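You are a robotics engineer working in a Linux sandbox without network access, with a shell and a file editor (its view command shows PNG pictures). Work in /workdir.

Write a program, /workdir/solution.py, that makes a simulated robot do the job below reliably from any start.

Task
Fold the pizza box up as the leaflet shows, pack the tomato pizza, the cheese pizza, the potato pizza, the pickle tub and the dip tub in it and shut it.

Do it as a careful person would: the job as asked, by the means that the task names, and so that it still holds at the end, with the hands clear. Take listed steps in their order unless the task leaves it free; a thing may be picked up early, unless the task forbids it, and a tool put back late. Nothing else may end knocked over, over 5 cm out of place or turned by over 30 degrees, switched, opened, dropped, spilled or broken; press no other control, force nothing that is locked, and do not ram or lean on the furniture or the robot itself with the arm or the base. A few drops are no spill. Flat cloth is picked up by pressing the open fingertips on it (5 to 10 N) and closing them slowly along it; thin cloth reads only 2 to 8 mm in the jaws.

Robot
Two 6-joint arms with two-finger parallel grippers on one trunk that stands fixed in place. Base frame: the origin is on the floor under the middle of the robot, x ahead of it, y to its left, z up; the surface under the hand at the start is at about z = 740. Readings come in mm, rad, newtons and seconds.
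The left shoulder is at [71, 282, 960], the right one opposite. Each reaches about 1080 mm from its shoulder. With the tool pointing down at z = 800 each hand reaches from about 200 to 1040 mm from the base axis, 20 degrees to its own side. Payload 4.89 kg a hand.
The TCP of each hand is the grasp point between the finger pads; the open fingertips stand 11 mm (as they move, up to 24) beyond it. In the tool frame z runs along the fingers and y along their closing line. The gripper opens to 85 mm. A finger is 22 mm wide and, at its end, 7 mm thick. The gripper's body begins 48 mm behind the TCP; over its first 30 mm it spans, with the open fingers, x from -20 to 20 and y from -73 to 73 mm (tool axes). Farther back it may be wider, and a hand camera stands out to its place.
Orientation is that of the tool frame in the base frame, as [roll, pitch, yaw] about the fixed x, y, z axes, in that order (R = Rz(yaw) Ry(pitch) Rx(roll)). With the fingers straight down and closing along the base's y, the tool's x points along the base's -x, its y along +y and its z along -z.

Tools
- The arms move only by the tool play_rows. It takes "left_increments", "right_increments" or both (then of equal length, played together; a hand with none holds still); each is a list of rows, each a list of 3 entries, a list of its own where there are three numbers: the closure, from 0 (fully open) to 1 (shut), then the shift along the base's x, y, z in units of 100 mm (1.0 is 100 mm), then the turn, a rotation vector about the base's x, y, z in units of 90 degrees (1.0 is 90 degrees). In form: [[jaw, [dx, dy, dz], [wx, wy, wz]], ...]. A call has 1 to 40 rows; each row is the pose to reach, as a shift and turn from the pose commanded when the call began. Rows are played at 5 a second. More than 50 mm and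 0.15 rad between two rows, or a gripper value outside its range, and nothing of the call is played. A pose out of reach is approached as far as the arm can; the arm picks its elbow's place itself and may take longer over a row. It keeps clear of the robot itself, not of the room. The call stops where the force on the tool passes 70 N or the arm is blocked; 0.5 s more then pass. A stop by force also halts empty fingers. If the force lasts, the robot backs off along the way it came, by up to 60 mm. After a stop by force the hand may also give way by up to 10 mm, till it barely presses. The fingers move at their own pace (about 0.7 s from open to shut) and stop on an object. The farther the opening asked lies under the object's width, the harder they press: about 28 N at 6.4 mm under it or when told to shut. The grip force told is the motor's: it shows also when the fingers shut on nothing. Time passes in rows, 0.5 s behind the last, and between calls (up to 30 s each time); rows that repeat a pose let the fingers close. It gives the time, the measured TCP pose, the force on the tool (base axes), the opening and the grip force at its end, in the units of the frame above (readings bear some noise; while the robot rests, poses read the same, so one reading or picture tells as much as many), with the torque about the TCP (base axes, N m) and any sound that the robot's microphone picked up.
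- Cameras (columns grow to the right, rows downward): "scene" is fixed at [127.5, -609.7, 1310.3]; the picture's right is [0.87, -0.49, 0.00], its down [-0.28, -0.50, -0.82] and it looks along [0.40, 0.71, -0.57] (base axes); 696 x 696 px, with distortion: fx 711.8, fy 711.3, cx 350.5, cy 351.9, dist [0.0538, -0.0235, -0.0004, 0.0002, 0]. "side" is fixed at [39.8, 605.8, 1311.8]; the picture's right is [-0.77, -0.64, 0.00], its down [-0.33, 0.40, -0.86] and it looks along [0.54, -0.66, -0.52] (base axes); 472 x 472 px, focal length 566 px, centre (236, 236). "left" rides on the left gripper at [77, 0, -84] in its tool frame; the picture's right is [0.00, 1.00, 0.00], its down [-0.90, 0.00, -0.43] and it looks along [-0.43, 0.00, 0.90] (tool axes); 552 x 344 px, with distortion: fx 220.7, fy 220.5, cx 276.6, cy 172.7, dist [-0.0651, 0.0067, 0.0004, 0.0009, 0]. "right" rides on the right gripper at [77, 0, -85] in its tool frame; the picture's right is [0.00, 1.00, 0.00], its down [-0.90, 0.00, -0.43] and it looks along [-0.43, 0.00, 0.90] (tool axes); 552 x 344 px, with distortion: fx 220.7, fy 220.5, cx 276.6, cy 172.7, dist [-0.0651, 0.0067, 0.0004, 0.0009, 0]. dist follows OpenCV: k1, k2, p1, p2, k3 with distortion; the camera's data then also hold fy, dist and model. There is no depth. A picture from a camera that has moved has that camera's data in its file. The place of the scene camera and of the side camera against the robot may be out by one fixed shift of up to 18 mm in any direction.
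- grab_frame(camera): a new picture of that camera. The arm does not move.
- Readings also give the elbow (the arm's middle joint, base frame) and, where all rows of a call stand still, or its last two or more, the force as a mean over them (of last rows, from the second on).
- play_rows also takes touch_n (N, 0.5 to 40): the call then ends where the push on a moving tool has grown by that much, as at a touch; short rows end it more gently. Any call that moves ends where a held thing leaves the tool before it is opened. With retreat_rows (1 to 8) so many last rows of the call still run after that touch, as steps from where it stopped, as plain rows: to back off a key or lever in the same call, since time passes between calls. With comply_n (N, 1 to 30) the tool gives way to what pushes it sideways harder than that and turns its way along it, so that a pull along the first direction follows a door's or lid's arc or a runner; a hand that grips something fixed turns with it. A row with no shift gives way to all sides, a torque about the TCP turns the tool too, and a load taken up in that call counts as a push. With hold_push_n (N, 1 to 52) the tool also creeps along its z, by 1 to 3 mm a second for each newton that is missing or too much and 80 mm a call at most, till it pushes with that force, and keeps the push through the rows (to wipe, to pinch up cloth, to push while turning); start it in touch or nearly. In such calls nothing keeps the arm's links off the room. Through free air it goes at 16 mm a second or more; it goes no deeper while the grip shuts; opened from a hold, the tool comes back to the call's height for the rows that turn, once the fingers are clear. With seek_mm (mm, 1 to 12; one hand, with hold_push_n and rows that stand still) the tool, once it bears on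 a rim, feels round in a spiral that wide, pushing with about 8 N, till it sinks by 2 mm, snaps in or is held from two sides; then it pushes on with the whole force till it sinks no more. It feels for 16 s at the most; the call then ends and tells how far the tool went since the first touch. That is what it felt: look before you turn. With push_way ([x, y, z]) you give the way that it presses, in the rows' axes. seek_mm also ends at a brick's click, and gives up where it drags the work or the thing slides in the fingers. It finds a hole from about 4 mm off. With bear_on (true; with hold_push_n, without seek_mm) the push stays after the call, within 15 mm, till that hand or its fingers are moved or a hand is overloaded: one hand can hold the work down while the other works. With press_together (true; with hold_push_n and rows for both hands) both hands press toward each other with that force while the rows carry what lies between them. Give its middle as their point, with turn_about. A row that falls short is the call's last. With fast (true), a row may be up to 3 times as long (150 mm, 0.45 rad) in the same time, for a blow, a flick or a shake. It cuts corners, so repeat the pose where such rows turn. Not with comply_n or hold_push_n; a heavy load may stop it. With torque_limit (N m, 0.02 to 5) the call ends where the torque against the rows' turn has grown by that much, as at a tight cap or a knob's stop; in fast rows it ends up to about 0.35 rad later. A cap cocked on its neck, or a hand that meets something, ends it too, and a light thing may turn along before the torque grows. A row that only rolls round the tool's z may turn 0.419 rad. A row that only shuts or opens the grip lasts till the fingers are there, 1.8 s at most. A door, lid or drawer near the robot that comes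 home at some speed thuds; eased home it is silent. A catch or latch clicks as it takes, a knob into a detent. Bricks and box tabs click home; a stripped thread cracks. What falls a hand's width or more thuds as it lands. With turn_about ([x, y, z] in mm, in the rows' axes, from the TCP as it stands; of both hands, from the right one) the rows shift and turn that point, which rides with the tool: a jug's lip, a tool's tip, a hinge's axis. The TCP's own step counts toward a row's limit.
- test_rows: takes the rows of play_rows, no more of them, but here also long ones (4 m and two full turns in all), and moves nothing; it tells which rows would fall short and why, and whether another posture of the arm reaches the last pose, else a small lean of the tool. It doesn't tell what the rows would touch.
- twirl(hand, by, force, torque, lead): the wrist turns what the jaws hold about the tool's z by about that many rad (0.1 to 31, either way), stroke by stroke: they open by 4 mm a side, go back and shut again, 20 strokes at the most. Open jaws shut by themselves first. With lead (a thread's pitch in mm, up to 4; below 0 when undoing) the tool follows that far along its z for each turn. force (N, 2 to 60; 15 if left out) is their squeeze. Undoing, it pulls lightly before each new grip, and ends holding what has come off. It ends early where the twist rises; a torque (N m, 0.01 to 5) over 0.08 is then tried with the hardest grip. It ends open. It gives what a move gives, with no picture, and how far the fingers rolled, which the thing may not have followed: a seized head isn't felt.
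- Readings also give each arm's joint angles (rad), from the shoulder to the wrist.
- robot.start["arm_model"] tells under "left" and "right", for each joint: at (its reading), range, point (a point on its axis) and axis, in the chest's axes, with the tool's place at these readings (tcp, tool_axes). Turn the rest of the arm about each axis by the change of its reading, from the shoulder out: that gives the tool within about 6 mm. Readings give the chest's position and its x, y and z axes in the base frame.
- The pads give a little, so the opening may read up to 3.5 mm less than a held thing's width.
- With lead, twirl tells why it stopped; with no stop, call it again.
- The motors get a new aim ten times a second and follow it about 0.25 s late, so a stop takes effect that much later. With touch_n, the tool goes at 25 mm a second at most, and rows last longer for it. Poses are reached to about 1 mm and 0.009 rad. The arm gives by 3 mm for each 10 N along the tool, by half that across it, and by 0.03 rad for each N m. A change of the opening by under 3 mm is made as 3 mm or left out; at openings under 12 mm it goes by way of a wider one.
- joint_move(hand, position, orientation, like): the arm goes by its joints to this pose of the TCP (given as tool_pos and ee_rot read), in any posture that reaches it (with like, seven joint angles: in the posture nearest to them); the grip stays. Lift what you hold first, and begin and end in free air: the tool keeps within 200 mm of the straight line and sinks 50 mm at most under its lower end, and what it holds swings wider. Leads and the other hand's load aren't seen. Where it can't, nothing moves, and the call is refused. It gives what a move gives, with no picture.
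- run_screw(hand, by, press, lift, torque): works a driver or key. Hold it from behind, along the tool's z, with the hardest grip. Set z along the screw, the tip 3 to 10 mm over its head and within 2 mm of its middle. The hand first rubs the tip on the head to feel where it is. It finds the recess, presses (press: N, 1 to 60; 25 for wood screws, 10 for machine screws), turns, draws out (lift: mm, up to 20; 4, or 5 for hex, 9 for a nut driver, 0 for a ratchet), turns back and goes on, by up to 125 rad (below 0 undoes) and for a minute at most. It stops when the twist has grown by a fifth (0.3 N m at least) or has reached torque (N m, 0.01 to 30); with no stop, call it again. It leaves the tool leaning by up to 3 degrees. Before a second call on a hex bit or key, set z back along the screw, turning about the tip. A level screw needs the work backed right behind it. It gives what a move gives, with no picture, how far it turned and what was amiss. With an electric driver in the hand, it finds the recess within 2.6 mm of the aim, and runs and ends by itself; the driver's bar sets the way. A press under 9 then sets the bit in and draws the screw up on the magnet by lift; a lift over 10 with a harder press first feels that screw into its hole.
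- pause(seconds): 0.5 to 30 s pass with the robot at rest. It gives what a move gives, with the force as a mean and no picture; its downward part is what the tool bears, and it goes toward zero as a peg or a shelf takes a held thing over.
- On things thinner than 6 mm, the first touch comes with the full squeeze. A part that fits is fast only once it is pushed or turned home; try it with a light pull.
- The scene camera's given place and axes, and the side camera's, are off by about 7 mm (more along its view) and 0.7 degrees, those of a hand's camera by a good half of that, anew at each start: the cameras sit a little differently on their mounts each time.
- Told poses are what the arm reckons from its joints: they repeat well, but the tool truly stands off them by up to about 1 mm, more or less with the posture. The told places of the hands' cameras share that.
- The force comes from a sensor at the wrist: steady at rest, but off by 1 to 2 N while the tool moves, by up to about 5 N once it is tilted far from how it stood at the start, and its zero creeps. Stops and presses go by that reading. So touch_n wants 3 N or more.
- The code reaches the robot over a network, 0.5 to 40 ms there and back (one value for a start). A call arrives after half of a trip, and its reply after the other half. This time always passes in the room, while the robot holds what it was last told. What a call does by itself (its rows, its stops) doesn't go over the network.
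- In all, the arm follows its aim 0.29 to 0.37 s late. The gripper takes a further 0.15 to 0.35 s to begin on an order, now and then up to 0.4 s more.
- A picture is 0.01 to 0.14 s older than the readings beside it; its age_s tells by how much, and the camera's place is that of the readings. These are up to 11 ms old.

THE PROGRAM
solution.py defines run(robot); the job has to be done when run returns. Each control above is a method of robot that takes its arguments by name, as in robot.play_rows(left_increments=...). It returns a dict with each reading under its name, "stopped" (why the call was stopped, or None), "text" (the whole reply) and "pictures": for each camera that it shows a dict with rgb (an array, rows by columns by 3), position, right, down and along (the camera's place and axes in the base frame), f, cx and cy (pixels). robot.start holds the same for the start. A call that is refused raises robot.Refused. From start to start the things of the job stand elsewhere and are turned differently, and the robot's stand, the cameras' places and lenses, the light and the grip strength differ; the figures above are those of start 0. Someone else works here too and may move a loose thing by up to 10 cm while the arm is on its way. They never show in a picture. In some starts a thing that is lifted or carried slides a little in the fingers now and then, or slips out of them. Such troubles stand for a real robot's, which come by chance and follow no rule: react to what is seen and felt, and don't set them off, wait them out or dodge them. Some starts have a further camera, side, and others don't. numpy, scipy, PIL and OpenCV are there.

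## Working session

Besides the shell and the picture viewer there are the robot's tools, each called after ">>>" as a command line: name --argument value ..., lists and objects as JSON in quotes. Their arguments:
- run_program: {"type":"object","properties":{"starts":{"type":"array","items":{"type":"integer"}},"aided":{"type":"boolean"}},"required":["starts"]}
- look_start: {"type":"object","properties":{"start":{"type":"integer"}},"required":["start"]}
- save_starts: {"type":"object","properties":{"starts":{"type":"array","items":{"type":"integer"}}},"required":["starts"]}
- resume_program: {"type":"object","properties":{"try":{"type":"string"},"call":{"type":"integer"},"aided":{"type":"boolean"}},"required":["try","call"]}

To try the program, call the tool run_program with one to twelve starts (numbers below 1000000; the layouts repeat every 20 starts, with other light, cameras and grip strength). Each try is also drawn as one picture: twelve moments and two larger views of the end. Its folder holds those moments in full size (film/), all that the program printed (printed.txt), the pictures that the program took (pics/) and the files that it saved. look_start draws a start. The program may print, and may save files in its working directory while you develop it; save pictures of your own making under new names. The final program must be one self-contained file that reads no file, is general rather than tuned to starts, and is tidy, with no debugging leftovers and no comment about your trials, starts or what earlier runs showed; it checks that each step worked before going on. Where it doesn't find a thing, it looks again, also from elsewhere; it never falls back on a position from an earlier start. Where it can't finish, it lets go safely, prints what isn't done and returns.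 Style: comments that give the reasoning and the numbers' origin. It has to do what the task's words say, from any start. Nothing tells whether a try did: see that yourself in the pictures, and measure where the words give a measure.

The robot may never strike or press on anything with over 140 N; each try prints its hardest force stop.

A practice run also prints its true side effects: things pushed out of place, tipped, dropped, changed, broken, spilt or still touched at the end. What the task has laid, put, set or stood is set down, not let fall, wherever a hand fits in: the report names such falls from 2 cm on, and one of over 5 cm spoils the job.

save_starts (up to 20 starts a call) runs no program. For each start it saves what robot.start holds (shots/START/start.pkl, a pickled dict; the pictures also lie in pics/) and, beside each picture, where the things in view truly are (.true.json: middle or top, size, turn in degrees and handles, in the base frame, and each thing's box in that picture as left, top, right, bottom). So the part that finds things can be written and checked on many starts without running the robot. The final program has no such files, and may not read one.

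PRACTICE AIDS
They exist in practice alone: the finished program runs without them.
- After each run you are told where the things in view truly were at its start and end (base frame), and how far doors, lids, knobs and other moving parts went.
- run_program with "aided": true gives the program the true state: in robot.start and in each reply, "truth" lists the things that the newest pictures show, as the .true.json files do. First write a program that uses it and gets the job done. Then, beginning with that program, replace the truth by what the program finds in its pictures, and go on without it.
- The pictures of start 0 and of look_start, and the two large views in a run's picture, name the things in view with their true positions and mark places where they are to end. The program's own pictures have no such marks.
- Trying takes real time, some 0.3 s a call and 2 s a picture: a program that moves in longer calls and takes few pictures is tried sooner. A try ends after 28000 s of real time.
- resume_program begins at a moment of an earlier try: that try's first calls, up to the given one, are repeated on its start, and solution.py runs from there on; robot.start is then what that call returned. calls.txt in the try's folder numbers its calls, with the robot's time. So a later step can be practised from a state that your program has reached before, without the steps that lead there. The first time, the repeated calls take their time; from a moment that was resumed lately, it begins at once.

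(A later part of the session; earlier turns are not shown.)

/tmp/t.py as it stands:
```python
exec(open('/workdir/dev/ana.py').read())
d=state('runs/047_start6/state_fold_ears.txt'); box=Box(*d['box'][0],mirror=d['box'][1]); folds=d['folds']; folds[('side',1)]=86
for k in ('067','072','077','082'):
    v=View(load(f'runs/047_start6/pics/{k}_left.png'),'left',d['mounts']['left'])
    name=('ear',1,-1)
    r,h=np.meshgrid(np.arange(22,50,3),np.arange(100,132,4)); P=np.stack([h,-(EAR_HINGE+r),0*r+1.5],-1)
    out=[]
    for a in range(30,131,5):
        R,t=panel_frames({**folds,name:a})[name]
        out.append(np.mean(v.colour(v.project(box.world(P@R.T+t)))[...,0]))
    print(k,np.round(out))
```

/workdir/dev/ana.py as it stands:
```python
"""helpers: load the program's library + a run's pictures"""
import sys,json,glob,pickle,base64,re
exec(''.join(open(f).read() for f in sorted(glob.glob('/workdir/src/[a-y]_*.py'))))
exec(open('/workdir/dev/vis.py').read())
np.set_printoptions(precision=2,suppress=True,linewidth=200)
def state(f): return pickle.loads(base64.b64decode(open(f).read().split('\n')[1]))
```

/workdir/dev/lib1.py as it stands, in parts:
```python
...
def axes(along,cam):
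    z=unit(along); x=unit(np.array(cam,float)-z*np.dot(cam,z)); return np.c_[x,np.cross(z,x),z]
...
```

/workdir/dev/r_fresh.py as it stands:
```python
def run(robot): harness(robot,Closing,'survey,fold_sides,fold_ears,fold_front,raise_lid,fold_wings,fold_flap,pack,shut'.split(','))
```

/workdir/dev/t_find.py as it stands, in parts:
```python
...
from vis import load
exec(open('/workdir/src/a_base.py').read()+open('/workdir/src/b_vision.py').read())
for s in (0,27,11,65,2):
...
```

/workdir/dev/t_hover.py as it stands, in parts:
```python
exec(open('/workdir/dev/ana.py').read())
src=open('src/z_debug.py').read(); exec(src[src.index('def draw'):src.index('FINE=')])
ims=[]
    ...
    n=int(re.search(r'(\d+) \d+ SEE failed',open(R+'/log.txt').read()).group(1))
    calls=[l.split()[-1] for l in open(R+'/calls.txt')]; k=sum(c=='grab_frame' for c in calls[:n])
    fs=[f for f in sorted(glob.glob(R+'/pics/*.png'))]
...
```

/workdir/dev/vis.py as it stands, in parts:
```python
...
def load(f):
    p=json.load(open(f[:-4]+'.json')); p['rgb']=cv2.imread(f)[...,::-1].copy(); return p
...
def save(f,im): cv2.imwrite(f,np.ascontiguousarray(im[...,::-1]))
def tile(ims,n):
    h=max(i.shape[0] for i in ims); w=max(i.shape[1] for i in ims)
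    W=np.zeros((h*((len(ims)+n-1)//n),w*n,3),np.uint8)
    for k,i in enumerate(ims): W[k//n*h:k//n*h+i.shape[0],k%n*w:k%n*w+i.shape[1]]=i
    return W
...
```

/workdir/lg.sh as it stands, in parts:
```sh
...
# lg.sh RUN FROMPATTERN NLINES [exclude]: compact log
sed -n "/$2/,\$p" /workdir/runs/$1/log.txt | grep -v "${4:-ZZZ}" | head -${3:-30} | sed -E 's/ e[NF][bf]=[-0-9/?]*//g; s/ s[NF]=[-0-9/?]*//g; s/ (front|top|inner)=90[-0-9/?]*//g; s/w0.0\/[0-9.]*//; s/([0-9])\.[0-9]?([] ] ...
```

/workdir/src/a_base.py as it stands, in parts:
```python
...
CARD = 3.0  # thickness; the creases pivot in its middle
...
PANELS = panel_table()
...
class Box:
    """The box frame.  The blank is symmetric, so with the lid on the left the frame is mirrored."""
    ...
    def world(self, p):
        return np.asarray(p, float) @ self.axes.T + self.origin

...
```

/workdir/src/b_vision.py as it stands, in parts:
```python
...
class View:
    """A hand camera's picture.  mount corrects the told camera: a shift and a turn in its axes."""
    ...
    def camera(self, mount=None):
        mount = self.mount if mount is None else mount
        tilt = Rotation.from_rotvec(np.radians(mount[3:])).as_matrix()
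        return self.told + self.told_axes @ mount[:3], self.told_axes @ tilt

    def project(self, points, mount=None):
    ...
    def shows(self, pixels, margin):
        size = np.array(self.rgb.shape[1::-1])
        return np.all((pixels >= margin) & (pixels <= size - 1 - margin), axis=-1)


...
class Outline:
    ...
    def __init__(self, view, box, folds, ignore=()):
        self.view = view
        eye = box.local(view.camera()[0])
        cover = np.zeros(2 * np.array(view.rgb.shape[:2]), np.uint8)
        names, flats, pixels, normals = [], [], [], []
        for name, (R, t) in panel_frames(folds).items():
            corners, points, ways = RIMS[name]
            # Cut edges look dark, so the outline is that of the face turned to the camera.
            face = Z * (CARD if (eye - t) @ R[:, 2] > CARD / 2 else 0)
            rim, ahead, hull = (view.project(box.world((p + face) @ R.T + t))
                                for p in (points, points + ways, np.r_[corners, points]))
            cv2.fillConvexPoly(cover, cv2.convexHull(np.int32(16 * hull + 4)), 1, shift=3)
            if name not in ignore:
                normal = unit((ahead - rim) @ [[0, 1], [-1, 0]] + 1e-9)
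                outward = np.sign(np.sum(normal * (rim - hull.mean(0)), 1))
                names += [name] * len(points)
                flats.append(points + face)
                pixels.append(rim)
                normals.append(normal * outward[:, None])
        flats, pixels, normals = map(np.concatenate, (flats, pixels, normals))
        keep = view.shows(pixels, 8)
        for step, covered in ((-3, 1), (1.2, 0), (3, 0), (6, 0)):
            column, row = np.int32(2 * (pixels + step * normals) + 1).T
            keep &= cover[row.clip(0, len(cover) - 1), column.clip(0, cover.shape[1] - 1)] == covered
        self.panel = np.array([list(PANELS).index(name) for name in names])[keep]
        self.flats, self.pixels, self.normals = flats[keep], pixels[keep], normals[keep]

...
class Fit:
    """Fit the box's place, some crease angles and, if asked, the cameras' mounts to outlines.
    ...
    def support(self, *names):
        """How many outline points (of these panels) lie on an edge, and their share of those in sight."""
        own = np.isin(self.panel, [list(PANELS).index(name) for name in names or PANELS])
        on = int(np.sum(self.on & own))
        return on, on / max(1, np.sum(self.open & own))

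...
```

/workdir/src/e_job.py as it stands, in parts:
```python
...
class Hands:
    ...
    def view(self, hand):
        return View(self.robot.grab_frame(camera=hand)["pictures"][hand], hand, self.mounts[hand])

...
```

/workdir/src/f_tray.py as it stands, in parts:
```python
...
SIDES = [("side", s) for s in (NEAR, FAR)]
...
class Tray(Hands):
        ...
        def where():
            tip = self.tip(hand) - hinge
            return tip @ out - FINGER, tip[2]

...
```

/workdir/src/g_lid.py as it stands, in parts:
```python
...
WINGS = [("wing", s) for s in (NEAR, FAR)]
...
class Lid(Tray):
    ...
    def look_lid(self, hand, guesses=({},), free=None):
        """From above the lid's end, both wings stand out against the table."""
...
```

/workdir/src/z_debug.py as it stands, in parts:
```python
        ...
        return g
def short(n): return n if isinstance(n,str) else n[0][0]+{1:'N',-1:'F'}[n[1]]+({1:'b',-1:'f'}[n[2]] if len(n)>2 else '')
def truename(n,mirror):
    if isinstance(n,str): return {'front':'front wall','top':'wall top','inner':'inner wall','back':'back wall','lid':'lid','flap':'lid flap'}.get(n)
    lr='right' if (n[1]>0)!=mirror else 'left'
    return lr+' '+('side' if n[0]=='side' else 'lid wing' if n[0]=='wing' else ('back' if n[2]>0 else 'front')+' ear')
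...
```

```bash
cd /workdir; sed -n '/STEP pack/,$p' runs/067_start7/log.txt | grep -v "let_go\|withdraw\|park" | sed -E 's/ e[NF][bf]=[-0-9/?]*//g; s/ s[NF]=[-0-9/?]*//g; s/  */ /g; s/\[ /[/g; s/ \]/]/g' | cut -c1-150 | head -130
```

```text
218 456 STEP pack
219 458 release l [3.5 -89. 75.1] F[-0.7 0.2 0.6] w32.3/0.1 
220 460 look l [-9.7 -39.8 249.2] F[-0.7 -0. 0.9] w85.1/0.0 
221 460 SEE [483.4 136. 205.1] err [-3.6 -0. 1.1] n=156 0.76 front=90/89 top=90/87 inner=90/92 back=33/? flap=54/57 wN=92/? wF=91/?
222 462 search_food l [-196.9 21.2 279.7] F[-0.8 0. 1.5] w85.1/0.1 r [-43.5 346.9 278.7] F[-0.3 0.6 1.1] w85.1/0.0 
225 469 search_food l [-125.4 173.8 279.6] F[-0.2 0.4 0.2] w85.1/0.1 r [32.5 510.1 278.9] F[0.4 1.4 1.] w85.1/0.1 
227 469 FOUND {'tom': array([716.3, 154.8]), 'che': array([757.1, 45.4]), 'pot': array([760.2, -151.9]), 'pic': array([745.2, 258.8]), 'dip': array([6
229 478 approach l [-219.2 81.3 230.5] F[-0.8 0. -0.1] w72.0/0.1 
230 480 approach l [-220. 82. 110.] F[-1.2 0.3 1.1] w72.0/0.1 
231 480 SPOT tomato pizza tomato pizza [717.4 155.7] true [719. 156. 750.] box [-221.8 81.7 10.] {'tilt': 0}
232 481 approach l [-220.8 81.2 45.3] F[-0.6 -0.4 0.2] w72.0/0.1 
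233 481 SPOT tomato pizza tomato pizza [718. 155.8] true [719. 156. 750.] box [-221.8 81.7 10.] {'tilt': 0}
234 482 pick l [-221.7 82. 35.9] F[-0.8 -0.2 0.7] w72.0/0.1 
235 484 pick l [-221.6 81.9 9.4] F[-0.8 0.7 1.2] w72.0/0.0 
236 485 pick l [-221.7 81.9 5.5] F[-0.7 -0.1 4.1] w50.9/3.6 
237 486 move_load l [-221.3 81.8 15.6] F[-0.4 0.1 0.5] w50.9/2.8 
238 487 move_load l [-221.3 81.8 71.] F[-0.9 0.3 0.1] w50.9/3.2 
239 489 move_load l [-165.7 39.7 70.4] F[-0.4 0.4 0.3] w50.9/2.7 
240 492 move_load l [-0.7 48.1 70.6] F[-1.7 -0.1 0.8] w50.9/2.5 
242 496 move_load l [-1.2 48.4 7.9] F[-1.1 0.5 1.7] w50.9/2.8 touch
243 497 set_down l [-1.2 48.4 10.8] F[-1.1 0.6 1.3] w65.3/0.0 
244 498 set_down l [1.1 47.7 109.9] F[-1. 0.2 -0.1] w65.3/0.1 
245 498 SPOT tomato pizza tomato pizza [503.7 93.1] true [505. 93. 753.] box [-1.3 48.1 13.] {'tilt': 0}
246 502 approach l [-208.8 197.6 229.8] F[-0.6 -0.4 0.1] w72.0/0.1 
247 504 approach l [-209. 197.8 110.2] F[-1.5 1. 0.7] w72.0/0.1 
248 504 SPOT cheese pizza pale pizza [757.4 45.2] true [759. 45. 750.] box [-211. 199.2 10.] {'tilt': 0}
249 505 approach l [-209.3 197.9 44.8] F[-1. 0.6 0.2] w72.0/0.1 
250 505 SPOT cheese pizza pale pizza [757.9 45.2] true [759. 45. 750.] box [-211. 199.2 10.] {'tilt': 0}
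251 506 pick l [-209.4 197.8 35.5] F[-1. -0.1 0.6] w72.0/0.0 
252 508 pick l [-209.8 198.6 8.8] F[-0. 0.2 1.6] w72.0/0.0 
253 509 pick l [-209.8 198.7 4.8] F[0.1 -0.7 4.] w50.9/3.6 
254 510 move_load l [-209.7 198.5 15.] F[-0. 0.1 -0.2] w50.9/2.7 
255 511 move_load l [-209.5 198.6 70.1] F[-0.6 0.5 -0.4] w50.9/3.1 
256 513 move_load l [-164.4 39.8 70.7] F[-1.2 0.5 0.] w50.9/2.9 
257 515 move_load l [-43.3 2.4 70.5] F[-0.8 -0.2 0.7] w50.9/3.0 
259 518 move_load l [-42.7 1.9 7.2] F[-0.4 -0.5 3.2] w50.9/3.5 
260 519 set_down l [-42.7 2. 9.1] F[-0.8 -0.1 0.9] w65.3/0.2 
261 521 set_down l [-42.5 2.3 110.] F[-0.5 0.5 0.4] w65.3/0.0 
262 521 SPOT cheese pizza pale pizza [523.6 153.4] true [524. 153. 753.] box [-44. 1.8 13.] {'tilt': 0}
264 528 approach r [-129.2 378.3 229.7] F[-0.4 0.6 0.9] w72.3/0.0 
265 530 approach r [-129. 378.2 109.7] F[0.4 0.7 1.1] w72.3/0.1 
266 530 SPOT potato pizza pale pizza [760.6 -151.9] true [760. -153. 750.] box [-128. 379. 10.] {'tilt': 0}
267 531 approach r [-129.6 378.1 44.8] F[0.3 0.9 1.2] w72.3/0.0 
268 531 SPOT potato pizza pale pizza [760.9 -151.9] true [760. -153. 750.] box [-128. 379. 10.] {'tilt': 0}
269 532 pick r [-129.5 378. 35.7] F[-0. 1.3 1.7] w72.3/0.1 
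270 534 pick r [-129.8 377.9 8.2] F[-0.2 1.2 1.6] w72.3/0.1 
271 536 pick r [-129.7 377.9 3.4] F[0.5 1.4 2.] w51.8/10.6 lost stopped in row 1 (right hand): the held thing left the tool; the commanded pose is now
272 537 move_load r [-128.9 378.4 15.4] F[0.6 0.6 1.9] w49.6/0.0 lost stopped in row 3 (right hand): the held thing left the tool; the commanded pose 
279 547 look l [-10.4 -40.4 250.4] F[-0.7 0.8 1.3] w85.1/0.1 
280 547 SEE [483.7 135.9 205.4] err [-3.3 -0.1 1.4] n=163 0.75 front=90/89 top=90/87 inner=90/92 back=32/? flap=53/57 wN=93/? wF=91/?
281 550 search_food l [-196.2 21.9 279.6] F[-1.3 1.4 0.8] w85.1/0.1 r [-41.6 347.5 279.6] F[0.4 0.8 1.1] w85.1/0.1 
284 556 search_food l [-122.5 176. 279.] F[-0.3 -0.4 1.] w85.1/0.0 r [35.8 510.3 279.4] F[-0.1 0.6 1.3] w85.1/0.1 
286 556 FOUND {'tom': array([503.7, 93.1]), 'che': array([523.6, 153.4]), 'pot': array([760.2, -150.8]), 'pic': array([745.1, 258.7]), 'dip': array([6
288 565 approach r [-127.2 377.3 229.6] F[-0.2 1.2 0.8] w72.0/0.1 
289 566 approach r [-127.6 377.7 110.1] F[-0.3 0.8 1.] w72.0/0.1 
290 566 SPOT potato pizza pale pizza [761. -151.] true [760. -152. 750.] box [-126. 378.5 10.] {'tilt': 0}
291 567 approach r [-127.8 378. 45.4] F[-0.4 1.2 1.6] w72.0/0.1 
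292 567 SPOT potato pizza pale pizza [761.1 -151.2] true [760. -152. 750.] box [-126. 378.5 10.] {'tilt': 0}
293 568 pick r [-127.7 378.1 36.] F[-0.3 1.4 1.3] w72.0/0.1 
294 570 pick r [-128.2 378.3 9.1] F[0.1 0.7 1.6] w72.0/0.0 
295 572 pick r [-128.1 378.3 4.4] F[-0.1 1.3 3.1] w49.9/1.8 
296 573 move_load r [-127.8 378.3 15.4] F[-0.6 0.9 0.1] w49.9/0.9 
297 574 move_load r [-127.9 378.3 90.3] F[0.1 1.4 0.4] w49.9/1.6 
298 577 move_load r [-165.4 39.4 90.4] F[-0.7 1.8 1.] w49.9/2.1 
299 580 move_load r [42.6 3.7 90.7] F[-0.1 0.6 0.8] w49.9/1.7 
301 580 move_load r [42.4 3.7 89.6] F[-0.1 1.3 0.1] w49.9/2.0 
302 581 move_load r [42.5 3.3 70.6] F[-0.1 1.3 0.6] w49.9/1.9 
303 584 move_load r [42.1 3.5 7.4] F[-0.2 1.2 1.6] w49.9/1.8 
304 586 set_down r [42.2 3.2 9.1] F[0.2 1.3 0.8] w64.6/0.1 
305 587 set_down r [42.8 3.5 110.3] F[-0.1 1.3 0.5] w64.6/0.1 
306 587 SPOT potato pizza pale pizza [447. 115.3] true [445. 114. 753.] box [44.4 3.1 13.] {'tilt': 0}
308 595 approach l [-288.3 0.2 230.1] F[-1.2 -0.2 0.1] w57.9/0.1 
309 597 approach l [-288.5 1. 110.4] F[-0.2 0.4 1.3] w57.9/0.1 
310 597 SPOT pickle tub pickle tub [746.2 258.3] true [747. 258. 750.] box [-290.2 2.6 10.] {'tilt': 0}
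311 598 approach l [-289.3 2. 45.3] F[-0.1 0.4 1.] w57.9/0.1 
312 598 SPOT pickle tub pickle tub [746.4 258.4] true [747. 258. 750.] box [-290.2 2.6 10.] {'tilt': 0}
313 599 pick l [-289.4 1.8 34.9] F[-1. 0.4 1.6] w57.9/0.0 
314 601 pick l [-289.6 2.2 10.9] F[-0.4 0.8 0.8] w57.9/0.0 
315 602 pick l [-289.6 2.4 8.2] F[-0.6 0.8 0.9] w43.5/17.1 
316 603 move_load l [-289.8 2.2 20.1] F[-0.7 1. 0.2] w43.5/16.9 
317 604 move_load l [-289.5 2.2 71.9] F[-1.6 0.2 0.3] w43.5/16.8 
318 606 move_load l [-164.7 1.7 71.6] F[-1.3 1. -0.2] w43.5/16.9 
319 609 move_load l [-33.7 -51.4 71.5] F[-0.4 0.6 0.4] w43.5/17.4 
321 612 move_load l [-33.8 -51.1 10.7] F[-0.7 1.1 0.6] w43.5/16.9 
322 614 set_down l [-33.8 -51.1 12.3] F[-0.6 1.2 0.7] w51.2/0.1 
323 615 set_down l [-33.6 -51.4 109.7] F[-0.7 0.3 0.4] w51.2/0.0 
324 615 SPOT pickle tub pickle tub [492.2 195.5] true [493. 196. 753.] box [-34.2 -50.4 13.] {'tilt': 0}
326 620 approach r [-5.9 459.1 229.7] F[1. 1.5 1.1] w57.9/0.2 
327 622 approach r [-6.1 459.7 110.8] F[0.5 1.8 0.5] w57.9/0.1 
328 622 SPOT dip tub dip tub [685. -276.8] true [684. -278. 750.] box [-3.3 459.8 10.] {'tilt': 0}
329 623 approach r [-5.2 459.2 45.1] F[0.4 2.2 1.] w57.9/0.1 
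330 623 SPOT dip tub dip tub [685.1 -276.5] true [684. -278. 750.] box [-3.3 459.8 10.] {'tilt': 0}
331 624 pick r [-5.3 459.3 35.8] F[-0.2 1.5 1.9] w57.9/0.0 
332 626 pick r [-5.2 459.2 10.5] F[-0.6 1. 0.7] w57.9/0.1 
333 627 pick r [-5.2 459.2 7.6] F[-0.7 1.1 0.6] w43.2/16.8 
334 628 move_load r [-5.2 459.2 19.7] F[-0.4 1.1 0.2] w43.2/17.1 
335 630 move_load r [-5.2 459.1 191.8] F[0.1 1.5 -0.5] w43.2/17.4 
336 634 move_load r [-165.8 40.2 192.3] F[0.1 1.5 0.5] w43.2/17.0 
337 636 move_load r [-75.9 -0.7 191.6] F[-0.5 1.6 0.7] w40.6/0.0 lost heard: thud stopped in row 6 (right hand): the held thing left the tool; the com
344 648 look l [-10.3 -40.5 250.5] F[-1.3 -0.3 1.6] w85.1/0.1 
345 648 SEE [483.2 135.7 205.5] err [-3.8 -0.3 1.5] n=168 0.75 front=90/89 top=90/87 inner=90/92 back=32/? flap=52/57 wN=93/? wF=91/?
346 650 search_food l [-196.4 22.4 279.2] F[-1.1 -0.6 1.] w85.1/0.1 r [-41.3 346.7 278.5] F[0.6 0.7 1.3] w85.1/0.0 
349 658 search_food l [-123.6 175.4 279.1] F[-1.6 -0.3 0.9] w85.1/0.1 r [36.2 509.1 278.8] F[0.2 0.8 0.5] w85.1/0.0 
352 666 search_food l [-73.4 -69.2 279.2] F[-0.3 0.8 0.3] w85.1/0.1 r [81. 255.7 278.5] F[-0.6 1.5 1.2] w85.1/0.1 
355 673 search_food l [12.5 111.7 279.2] F[-1. -0.3 0.8] w85.1/0.0 r [171.7 444.3 278.8] F[0.3 1. 0.4] w85.1/0.2 
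358 680 search_food l [65.6 -102.2 278.4] F[-0.8 -0.2 0.3] w85.1/0.2 r [236.9 258.5 279.2] F[-0.2 1.3 0.3] w85.1/0.1 
360 680 FOUND {'tom': array([503.7, 93.1]), 'che': array([523.6, 153.4]), 'pot': array([447. , 115.3]), 'pic': array([492.2, 195.5])}
367 694 look l [-9.8 -40.3 250.1] F[-0.4 -0.2 1.4] w85.1/0.0 
368 694 SEE [483.1 136.2 205.5] err [-3.9 0.2 1.5] n=167 0.76 front=90/89 top=90/87 inner=90/92 back=32/? flap=51/57 wN=93/? wF=91/?
369 698 search_food l [-196.3 21.9 278.9] F[-0.3 0.3 1.1] w85.1/0.1 r [-40.9 347.1 279.9] F[-0.7 1. 1.1] w85.1/0.0 
372 705 search_food l [-122.7 176.1 279.3] F[-1.2 -0.6 0.4] w85.1/0.0 r [35.4 509.3 279.6] F[-0.1 0.9 0.] w85.1/0.1 
375 712 search_food l [-73.3 -69. 279.1] F[-1.1 0.4 1.1] w85.1/0.1 r [81.4 256.2 279.7] F[0.4 1.3 1.2] w85.1/0.1 
378 719 search_food l [11.7 111. 278.9] F[-0.4 -0. 0.8] w85.1/0.0 r [171.3 445.6 279.5] F[-0.1 1.5 1.] w85.1/0.1 
381 727 search_food l [65.3 -101.8 278.7] F[-1. 0. 0.9] w85.1/0.0 r [237.2 258.8 279.4] F[0.3 1.4 0.5] w85.1/0.1 
383 727 FOUND {'tom': array([503.7, 93.1]), 'che': array([523.6, 153.4]), 'pot': array([447. , 115.3]), 'pic': array([492.2, 195.5])}
390 744 look l [-9.9 -40.8 249.5] F[-0.3 -0.5 0.4] w85.1/0.0 
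391 744 SEE [483. 135.9 205.5] err [-4. -0.1 1.5] n=168 0.77 front=90/89 top=90/87 inner=90/92 back=32/? flap=50/57 wN=93/? wF=91/?
392 747 search_food l [-195.5 22.5 280.4] F[-1. 0. 1.3] w85.1/0.1 r [-41. 347.9 279.9] F[0.1 1.5 0.7] w85.1/0.1 
395 754 search_food l [-123.2 176.1 279.9] F[-1.2 0.8 1.1] w85.1/0.2 r [35.3 508.9 279.9] F[0.8 1.3 0.8] w85.1/0.1 
398 762 search_food l [-74.3 -68.5 280.] F[-0.5 -0.3 0.6] w85.1/0.0 r [80.8 256.9 279.2] F[0.4 1.3 1.3] w85.1/0.0 
401 770 search_food l [11.8 110.5 279.9] F[-1.2 0.5 1.3] w85.1/0.1 r [171.1 445.4 279.4] F[0.8 1.3 0.3] w85.1/0.0 
404 778 search_food l [65. -101.3 280.2] F[-0.5 0.2 1.] w85.1/0.1 r [236.6 259. 280.1] F[0.1 1.3 0.9] w85.1/0.0 
406 778 FOUND {'tom': array([503.7, 93.1]), 'che': array([523.6, 153.4]), 'pot': array([447. , 115.3]), 'pic': array([492.2, 195.5])}
412 791 FAILED could not pack the dip tub
```

View /workdir/runs/067_start7/film.png

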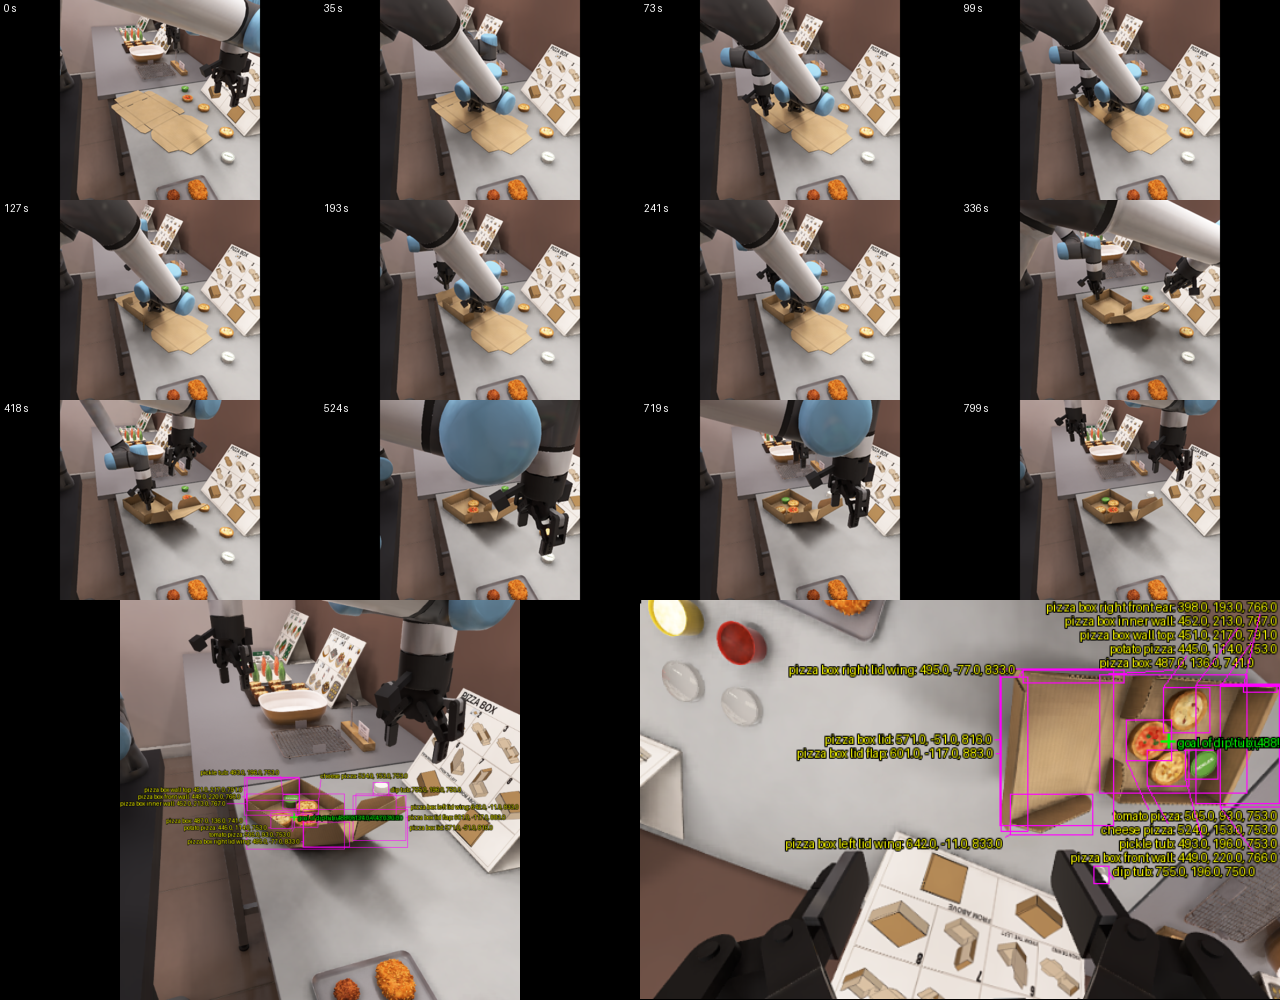

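```bash
cd /workdir; ls dev/*.py | tr '\n' ' '; cat dev/x_grip*.py 2>/dev/null | tail -40; grep -h "GRIP\|RES" runs/066_start3*/log.txt | cut -c1-170 | head -44; python - <<'E'
exec(open('/workdir/dev/ana.py').read())
R='runs/067_start7'; d=state(R+'/state_pack.txt'); fs=sorted(glob.glob(R+'/pics/*.png'))[-10:]
c=np.array([755,196,755.]); ims=[]
for f in fs:
    h=f.split('_')[-1][:-4]; v=View(load(f),h,d['mounts'][h]); u=v.project(c)
    if not v.shows(u,10): continue
    x,y=np.int32(u); im=np.pad(v.rgb,((40,40),(40,40),(0,0)))[y:y+80,x:x+80].astype(np.uint8); ims.append(cv2.resize(im,None,fx=2.3,fy=2.3,interpolation=cv2.INTER_CUBIC))
print(d['box'])
s=cv2.imread(R+'/see_221.png')[...,::-1]
save('pics/v.png',tile([tile(ims[:6],3),s],2))
E
```

```text
dev/ana.py dev/e_grip.py dev/e_grip2.py dev/e_tilt.py dev/layout.py dev/lib0.py dev/lib1.py dev/r_fresh.py dev/r_items.py dev/r_resume.py dev/r_tray.py dev/steps1.py dev/steps2.py dev/steps3.py dev/steps4.py dev/stub.py dev/stub_patch.py dev/t_cal.py dev/t_cal2.py dev/t_dip.py dev/t_dip2.py dev/t_find.py dev/t_hover.py dev/t_items.py dev/t_items2.py dev/t_name.py dev/vis.py dev/x_tuck.py (array([486.51, 134.83, 204.47]), np.False_)
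```

View /workdir/pics/v.png

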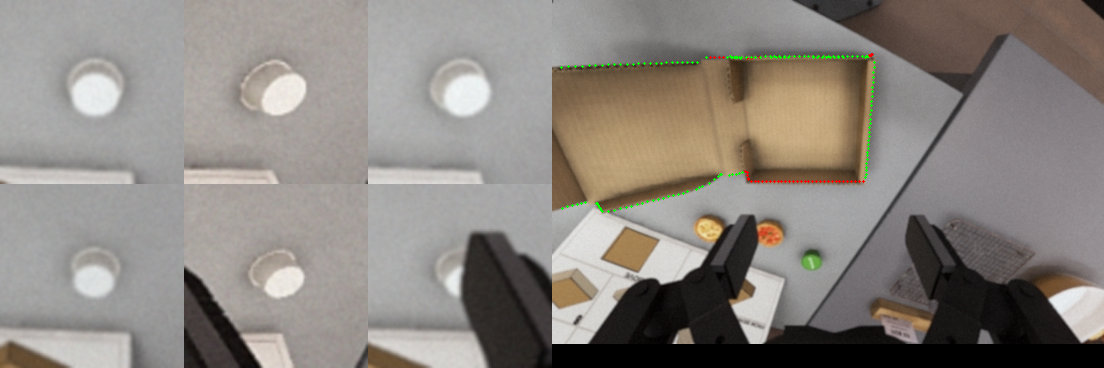

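```bash
cd /workdir
cat dev/e_grip2.py; for r in 066_start31 066_start33; do grep -v "^[0-9]* [0-9]*   " runs/$r/log.txt | grep -v "SPOT\|STEP\|FOUND" | cut -c1-150 | head -34; done
```

```text
def run(robot):
    j=Closing(robot); a=j.arms; h='right'; g=47.5
    f=Box(597,-68,180,mirror=False); P=lambda z,w,x=0: f.pose((x,0,z),opening=58,asked=w)
    a.aim[h]=P(30,72)
    def rd(tag,r):
        T={t['name']:t for t in robot.grab_frame(camera=h)['truth']}; t=T.get('potato pizza',{})
        print(tag,'%.1f/%.1f'%(a.opening(h),a.reply[h+'_grip_force']),r or '','z%.1f'%(a.tip(h)[2]-740),'Fz%.1f'%a.force(h)[2],t.get('centre',[0]*3)[2],t.get('tilt'),end='; ')
    for k in range(3):
        rd('dn',a.go(h,P(5,72),step=8)); rd('grip',a.go(h,(None,None,g))); rd('lift',a.go(h,P(17,g),step=6)); rd('mv',a.go(h,P(30,g),P(30,g,40),P(30,g),step=28))
        rd('set',a.go(h,P(5,g),step=6)); rd('open',a.go(h,(None,None,72.))); print()

 A g 2.1s 50.7/3.4  l 1.0s 50.4/2.6  s 1.0s 50.7/3.0  
 A g 2.1s 50.7/2.9  l 1.0s 50.4/2.8  s 1.1s 50.4/3.6  
 A g 1.8s 50.7/3.2  l 1.1s 50.4/2.4  s 1.0s 50.4/3.2  
 A g 1.9s 50.7/2.7  l 1.0s 50.4/2.4  s 1.1s 50.4/3.5  
 A g 1.9s 50.7/2.7  l 1.0s 50.4/2.7  s 1.1s 50.4/3.2  
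 A g 1.4s 51.2/3.5  l 1.0s 50.7/2.5  s 1.1s 50.7/2.8  
 A g 2.1s 50.4/1.7  l 1.0s 50.7/2.5  s 1.1s 50.7/2.3  
 A g 2.1s 50.7/3.5  l 1.0s 50.4/2.7  s 1.0s 50.4/3.1  
 A g 2.0s 50.4/3.8  l 1.1s 50.4/2.9  s 1.0s 50.4/3.2  
 A g 1.3s 51.2/4.2  l 1.0s 50.7/2.7  s 1.0s 50.7/2.5  
 B g 1.3s 51.2/3.0  l 1.0s 50.4/2.4  s 1.0s 50.4/2.7  
 B g 2.1s 49.9/2.3  l 1.1s 49.9/2.4  s 1.0s 49.9/2.8  
 B g 2.0s 49.9/10.3  l 0.7s 50.7/4.3L  s 0.8s 50.4/1.9  
 B g 1.2s 50.7/4.3  l 1.1s 50.4/2.0  s 1.0s 50.4/2.2  
 B g 1.2s 50.7/3.5  l 1.1s 50.4/2.4  s 1.0s 50.4/2.2  
 B g 1.9s 49.9/3.3  l 1.1s 49.7/2.6  s 1.0s 49.9/2.4  
 B g 2.1s 49.9/3.1  l 1.2s 49.7/2.8  s 1.0s 49.7/2.7  
 B g 2.1s 49.9/3.1  l 1.1s 49.9/2.7  s 1.0s 49.9/2.6  
 B g 1.2s 50.4/3.8  l 1.1s 49.9/2.6  s 1.0s 49.9/2.9  
 B g 1.3s 50.4/3.8  l 1.0s 49.9/2.2  s 1.0s 50.4/2.1  
 C g 2.8s 49.9/3.2  l 1.1s 49.9/3.0  s 1.0s 49.9/3.3  
 C g 2.7s 49.9/3.5  l 1.0s 49.7/2.9  s 1.0s 49.7/3.0  
 C g 2.7s 49.9/3.4  l 1.0s 49.7/2.9  s 1.1s 49.7/2.5  
 C g 2.6s 49.7/3.4  l 1.1s 49.7/2.8  s 1.0s 49.7/3.2  
 C g 2.7s 49.9/3.3  l 1.0s 49.9/2.8  s 1.0s 49.9/2.2  
 C g 2.6s 43.9/0.1L  l 1.8s 49.9/1.3  s 1.0s 49.9/1.6  
 C g 2.6s 49.9/2.3L  l 1.3s 49.7/1.5  s 1.0s 49.7/1.5  
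 C g 2.5s 52.0/0.3L  l 1.3s 49.1/1.7  s 1.0s 49.1/1.5  
 C g 2.5s 48.4/2.4  l 1.0s 48.4/2.3  s 1.0s 48.4/2.2  
 C g 2.7s 49.9/0.4L  l 1.3s 50.4/1.5  s 1.0s 50.4/1.5  

 A g 1.3s 51.2/2.9  l 1.0s 50.8/2.6  s 1.0s 50.8/3.3  
 A g 1.2s 51.2/3.4  l 1.1s 50.8/2.8  s 1.0s 50.8/2.7  
 A g 1.5s 51.2/3.4  l 1.0s 50.8/2.9  s 1.0s 50.8/2.4  
 A g 1.2s 51.2/4.1  l 1.0s 50.8/2.4  s 1.0s 50.8/2.5  
 A g 1.4s 51.2/3.3  l 1.0s 50.8/2.7  s 1.0s 50.8/2.2  
 A g 1.2s 51.2/3.9  l 1.0s 50.8/2.3  s 1.0s 50.8/3.2  
 A g 1.3s 51.2/3.4  l 1.0s 50.8/1.9  s 1.0s 50.8/2.9  
 A g 1.4s 51.2/2.9  l 1.1s 50.8/2.3  s 1.0s 50.8/3.0  
 A g 1.4s 51.2/3.2  l 1.0s 50.8/2.4  s 1.1s 50.8/3.4  
 A g 1.4s 51.2/2.4  l 1.0s 50.8/2.1  s 1.1s 50.8/3.1  
 B g 1.2s 51.2/3.6  l 1.0s 50.8/2.5  s 1.1s 50.8/2.8  
 B g 1.2s 51.2/3.4  l 1.0s 50.8/2.2  s 1.1s 50.8/2.5  
 B g 1.2s 51.2/3.1  l 1.0s 50.8/2.4  s 1.0s 50.8/2.1  
 B g 1.2s 51.2/3.1  l 1.0s 50.8/2.3  s 1.0s 50.8/2.4  
 B g 1.2s 50.8/3.1  l 1.0s 50.8/1.8  s 1.0s 50.8/2.7  
 B g 1.8s 50.8/2.6  l 1.0s 50.8/2.5  s 1.0s 50.8/2.2  
 B g 1.3s 51.2/3.5  l 1.0s 50.8/2.4  s 1.0s 50.8/2.7  
 B g 1.3s 51.2/3.6  l 1.0s 50.8/2.8  s 1.0s 50.8/2.1  
 B g 1.2s 51.2/3.2  l 1.1s 50.8/2.1  s 1.0s 50.8/2.6  
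 B g 1.2s 51.2/3.6  l 1.0s 50.8/2.3  s 1.1s 50.8/2.8  
 C g 3.6s 50.8/2.3L  l 1.2s 50.0/1.6  s 1.0s 50.0/2.2  
 C g 3.0s 49.5/2.6  l 1.0s 49.5/2.5  s 1.0s 49.5/3.0  
 C g 2.0s 49.5/3.1  l 1.0s 49.2/2.5  s 1.0s 49.2/2.9  
 C g 2.2s 49.5/3.5  l 1.0s 49.5/2.5  s 1.0s 49.5/2.9  
 C g 2.5s 50.8/3.0L  l 1.2s 50.5/1.7  s 1.1s 50.5/2.2  
 C g 3.1s 53.5/9.8L  l 1.2s 50.0/2.2  s 1.0s 50.0/2.2  
 C g 2.2s 49.5/2.8  l 1.0s 49.5/2.9  s 1.0s 49.5/2.4  
 C g 3.1s 50.5/2.8L  l 1.2s 50.5/2.1  s 1.0s 50.5/1.9  
 C g 2.8s 50.0/2.4L  l 1.2s 50.0/1.3  s 1.0s 50.0/1.9  
 C g 2.3s 49.5/2.5  l 1.0s 49.5/2.3  s 1.0s 49.5/2.7  
```

```bash
cd /workdir; python - <<'E'
def sub(f,a,b):
    s=open(f).read(); assert s.count(a)==1,(f,a,s.count(a)); open(f,'w').write(s.replace(a,b))
b='src/b_vision.py'
sub(b,'''            # Cut edges look dark, so the outline is that of the face turned to the camera.
            face = Z * (CARD if (eye - t) @ R[:, 2] > CARD / 2 else 0)
            rim, ahead, hull = (view.project(box.world((p + face) @ R.T + t))
                                for p in (points, points + ways, np.r_[corners, points]))
''','''            # Cut edges look dark, so the outline is that of the face turned to the camera.  Only
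            # those that point upward are lit; where they are in sight, the other face bounds them.
            face = Z * (CARD if (eye - t) @ R[:, 2] > CARD / 2 else 0)
            cuts = np.cross(ways, Z)
            cuts = cuts * np.sign(np.sum(cuts * (points - points.mean(0)), 1))[:, None] @ R.T
            lit = (cuts[:, 2] > LIT) & (np.sum(cuts * (eye - points @ R.T - t), 1) > 0)
            points = points + np.where(lit[:, None], Z * CARD - face, face)
            rim, ahead, hull = (view.project(box.world(p @ R.T + t))
                                for p in (points, points + ways, np.r_[corners + face, points]))
''')
sub(b,"flats.append(points + face)","flats.append(points)")
E
cat > dev/t_lit.py <<'E'
exec(open('/workdir/dev/ana.py').read())
src=open('src/z_debug.py').read(); exec(src[src.index('def short'):src.index('def truename')])
NM={short(n):n for n in PANELS if n[0]!='tab'}
data=[]
for R in sys.argv[1:]:
    R='runs/'+R; d=state(R+'/state_fold_sides.txt'); calls=[l.split()[-1] for l in open(R+'/calls.txt')]
    fs=[f for f in sorted(glob.glob(R+'/pics/*.png')) if '/000_' not in f]; step=None
    for l in open(R+'/log.txt'):
        if ' STEP ' in l: step=l.split()[-1]
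        m=re.match(r'(\d+) \d+ SEE \[(.*?)\] err \[(.*?)\] n=\d+ [\d.]+ (.*)',l)
        if not m or 'HELD' in l: continue
        k=sum(c=='grab_frame' for c in calls[:int(m.group(1))]); f=fs[k-1]
        est=np.array(m.group(2).split(),float); true=est-np.array(m.group(3).split(),float)
        fo={NM[a]:(float(b),None if c=='?' else float(c)) for a,b,c in re.findall(r'(\w+)=(-?\d+)/(\S+)',m.group(4))}
        data.append((step,f,d,est,true,fo))
for LIT in (2,0.5,0.2):
    res={}
    for step,f,d,est,true,fo in data:
        h=f.split('_')[-1][:-4]; v=View(load(f),h,d['mounts'][h]); box=Box(*est,mirror=d['box'][1])
        folds={n:a for n,(a,t) in fo.items()}; free={n:8 for n,a in folds.items() if abs(a)>3 and a not in (88,90) and n not in ('top','inner')}
        if step in('fold_sides','fold_ears','fold_front'): free.update({n:6 for n in SIDES if folds.get(n)})
        else: free.update({n:8 for n in WINGS if folds.get(n)}); free['lid']=3
        fit=Fit([v],box,folds,free); r=res.setdefault(step,{'box':[],'sup':[],'side':[],'wing':[],'flap':[],'back':[]})
        e=(fit.box.place-true); r['box'].append([*(e[:2]@box.axes[:2,:2]),e[2]]); r['sup'].append(fit.support()[1])
        for n,(a,t) in fo.items():
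            key=n if isinstance(n,str) else n[0]
            if t is not None and key in r and n in free and t>(70 if key in('side','wing') else 20): r[key].append(fit.folds[n]-t)
    print('LIT',LIT)
    for s,r in res.items(): print('  %-11s'%s,len(r['box']),'mean',np.mean(r['box'],0),'max',np.abs(r['box']).max(0),'sup %.2f/%.2f'%(np.mean(r['sup']),min(r['sup'])),*['%s %.1f+-%.1f'%(k,np.mean(r[k]),np.std(r[k])) for k in ('side','wing','flap','back') if r[k]])
E
time python dev/t_lit.py 062_start20 062_start22 062_start29 062_start35 062_start57 067_start7 2>&1 | tail -30 ; ls runs/067_start7/state*
```

```text
Traceback (most recent call last):
  File "/workdir/dev/t_lit.py", line 6, in <module>
    R='runs/'+R; d=state(R+'/state_fold_sides.txt'); calls=[l.split()[-1] for l in open(R+'/calls.txt')]
                   ~~~~~^^^^^^^^^^^^^^^^^^^^^^^^^^^
  File "<string>", line 6, in state
FileNotFoundError: [Errno 2] No such file or directory: 'runs/067_start7/state_fold_sides.txt'
runs/067_start7/state_pack.txt
real	0m0.723s
user	0m0.828s
sys	0m0.069s
```

```bash
cd /workdir; time python dev/t_lit.py 062_start20 062_start22 062_start29 062_start35 062_start57 062_start7 2>&1 | tail -30
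```

```text
LIT 2
  fold_sides  24 mean [-0.02  0.05  0.2 ] max [1.41 2.49 0.51] sup 0.95/0.91 side -2.8+-0.6
  fold_ears   48 mean [-0.06  0.03  0.08] max [1.72 1.65 0.87] sup 0.95/0.85 side -3.1+-0.7
  fold_front  12 mean [-0.02  0.7   0.35] max [1.02 1.68 0.94] sup 0.95/0.92 side -3.0+-0.6
  raise_lid   6 mean [-0.17  0.18  0.04] max [1.34 1.   0.48] sup 0.92/0.87
  fold_wings  53 mean [-0.25  1.14  0.06] max [1.8  3.3  0.64] sup 0.93/0.79 back 2.2+-1.3
  fold_flap   18 mean [ 1.07 -0.43  0.31] max [3.97 3.24 1.16] sup 0.87/0.78 wing -2.7+-0.7 flap -3.2+-1.1
LIT 0.5
  fold_sides  24 mean [-0.1   0.02  0.22] max [1.47 2.49 0.53] sup 0.96/0.92 side 0.7+-0.6
  fold_ears   48 mean [-0.11  0.01  0.07] max [1.58 1.76 0.85] sup 0.97/0.88 side 0.4+-0.7
  fold_front  12 mean [-0.03  0.49  0.36] max [0.95 1.57 0.94] sup 0.95/0.92 side 0.4+-0.6
  raise_lid   6 mean [-0.36 -1.4   0.  ] max [1.35 2.35 0.45] sup 0.97/0.96
  fold_wings  53 mean [-0.3  -0.68  0.08] max [1.61 3.64 0.67] sup 0.99/0.94 back 0.6+-1.1
  fold_flap   18 mean [ 0.08 -0.94  0.14] max [1.62 3.76 0.94] sup 1.00/0.99 wing -0.2+-2.1 flap -2.5+-0.9
LIT 0.2
  fold_sides  24 mean [-0.1   0.02  0.22] max [1.47 2.49 0.53] sup 0.96/0.92 side 0.7+-0.6
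  fold_ears   48 mean [-0.11  0.01  0.07] max [1.58 1.76 0.85] sup 0.97/0.88 side 0.4+-0.7
  fold_front  12 mean [-0.03  0.49  0.36] max [0.95 1.57 0.94] sup 0.95/0.92 side 0.4+-0.6
  raise_lid   6 mean [-0.36 -1.4   0.  ] max [1.35 2.35 0.45] sup 0.97/0.96
  fold_wings  53 mean [-0.3  -0.68  0.08] max [1.61 3.64 0.67] sup 0.99/0.94 back 0.6+-1.1
  fold_flap   18 mean [ 0.08 -0.93  0.13] max [1.63 3.73 0.94] sup 1.00/0.99 wing 0.2+-1.9 flap -2.4+-1.0
real	1m54.278s
user	1m54.046s
sys	0m0.279s
```

```bash
cd /workdir; sed -e 's/for LIT in (2,0.5,0.2):/for LIT in (0.3,):/' -e 's/^        h=f.split/        if step not in ("fold_wings","fold_flap") or max([fo.get(w,(0,))[0] for w in WINGS])<80: continue\n        h=f.split/' -e 's/^        for n,(a,t) in fo.items():/        print(step[5:9],f[14:16],*["%.0f>%.0f(%.1f)"%(fo[w][0],fit.folds[w],fit.doubt[w]) for w in WINGS],end=" | ")\n        for n,(a,t) in fo.items():/' dev/t_lit.py > /tmp/t.py; python /tmp/t.py 062_start20 062_start22 062_start29 062_start57 | cut -c1-2500
```

```text
wing 20 92>96(1.2) 58>61(2.0) | wing 20 92>96(1.2) 59>61(2.1) | wing 20 92>97(1.3) 91>95(1.3) | flap 20 92>92(3.6) 92>96(1.5) | flap 20 91>96(1.3) 90>95(1.4) | flap 20 90>95(1.4) 89>94(1.4) | wing 22 91>95(1.2) 59>62(2.1) | wing 22 91>95(1.2) 59>62(2.1) | wing 22 91>95(1.3) 92>97(1.2) | flap 22 91>93(4.9) 92>97(1.3) | flap 22 91>95(1.4) 92>96(1.4) | flap 22 91>93(1.5) 92>95(1.5) | wing 29 93>97(1.2) 58>62(2.1) | wing 29 93>97(1.2) 60>62(2.0) | wing 29 92>97(1.2) 92>97(1.2) | flap 29 94>94(3.3) 93>97(1.3) | flap 29 93>97(1.2) 91>97(1.3) | flap 29 91>96(1.4) 90>96(1.4) | wing 57 91>96(1.2) 58>61(2.0) | wing 57 92>96(1.2) 58>61(2.0) | wing 57 92>96(1.3) 91>96(1.3) | flap 57 91>93(5.1) 92>96(1.6) | flap 57 91>96(1.3) 91>96(1.3) | flap 57 91>95(1.4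) 91>95(1.5) | LIT 0.3
  fold_wings  12 mean [-0.47 -0.36 -0.02] max [1.61 0.86 0.5 ] sup 1.00/0.98 back 0.1+-0.5
  fold_flap   12 mean [-0.   -0.92  0.06] max [1.56 3.74 0.7 ] sup 1.00/0.99 wing -0.2+-2.1 flap -2.8+-0.8
```

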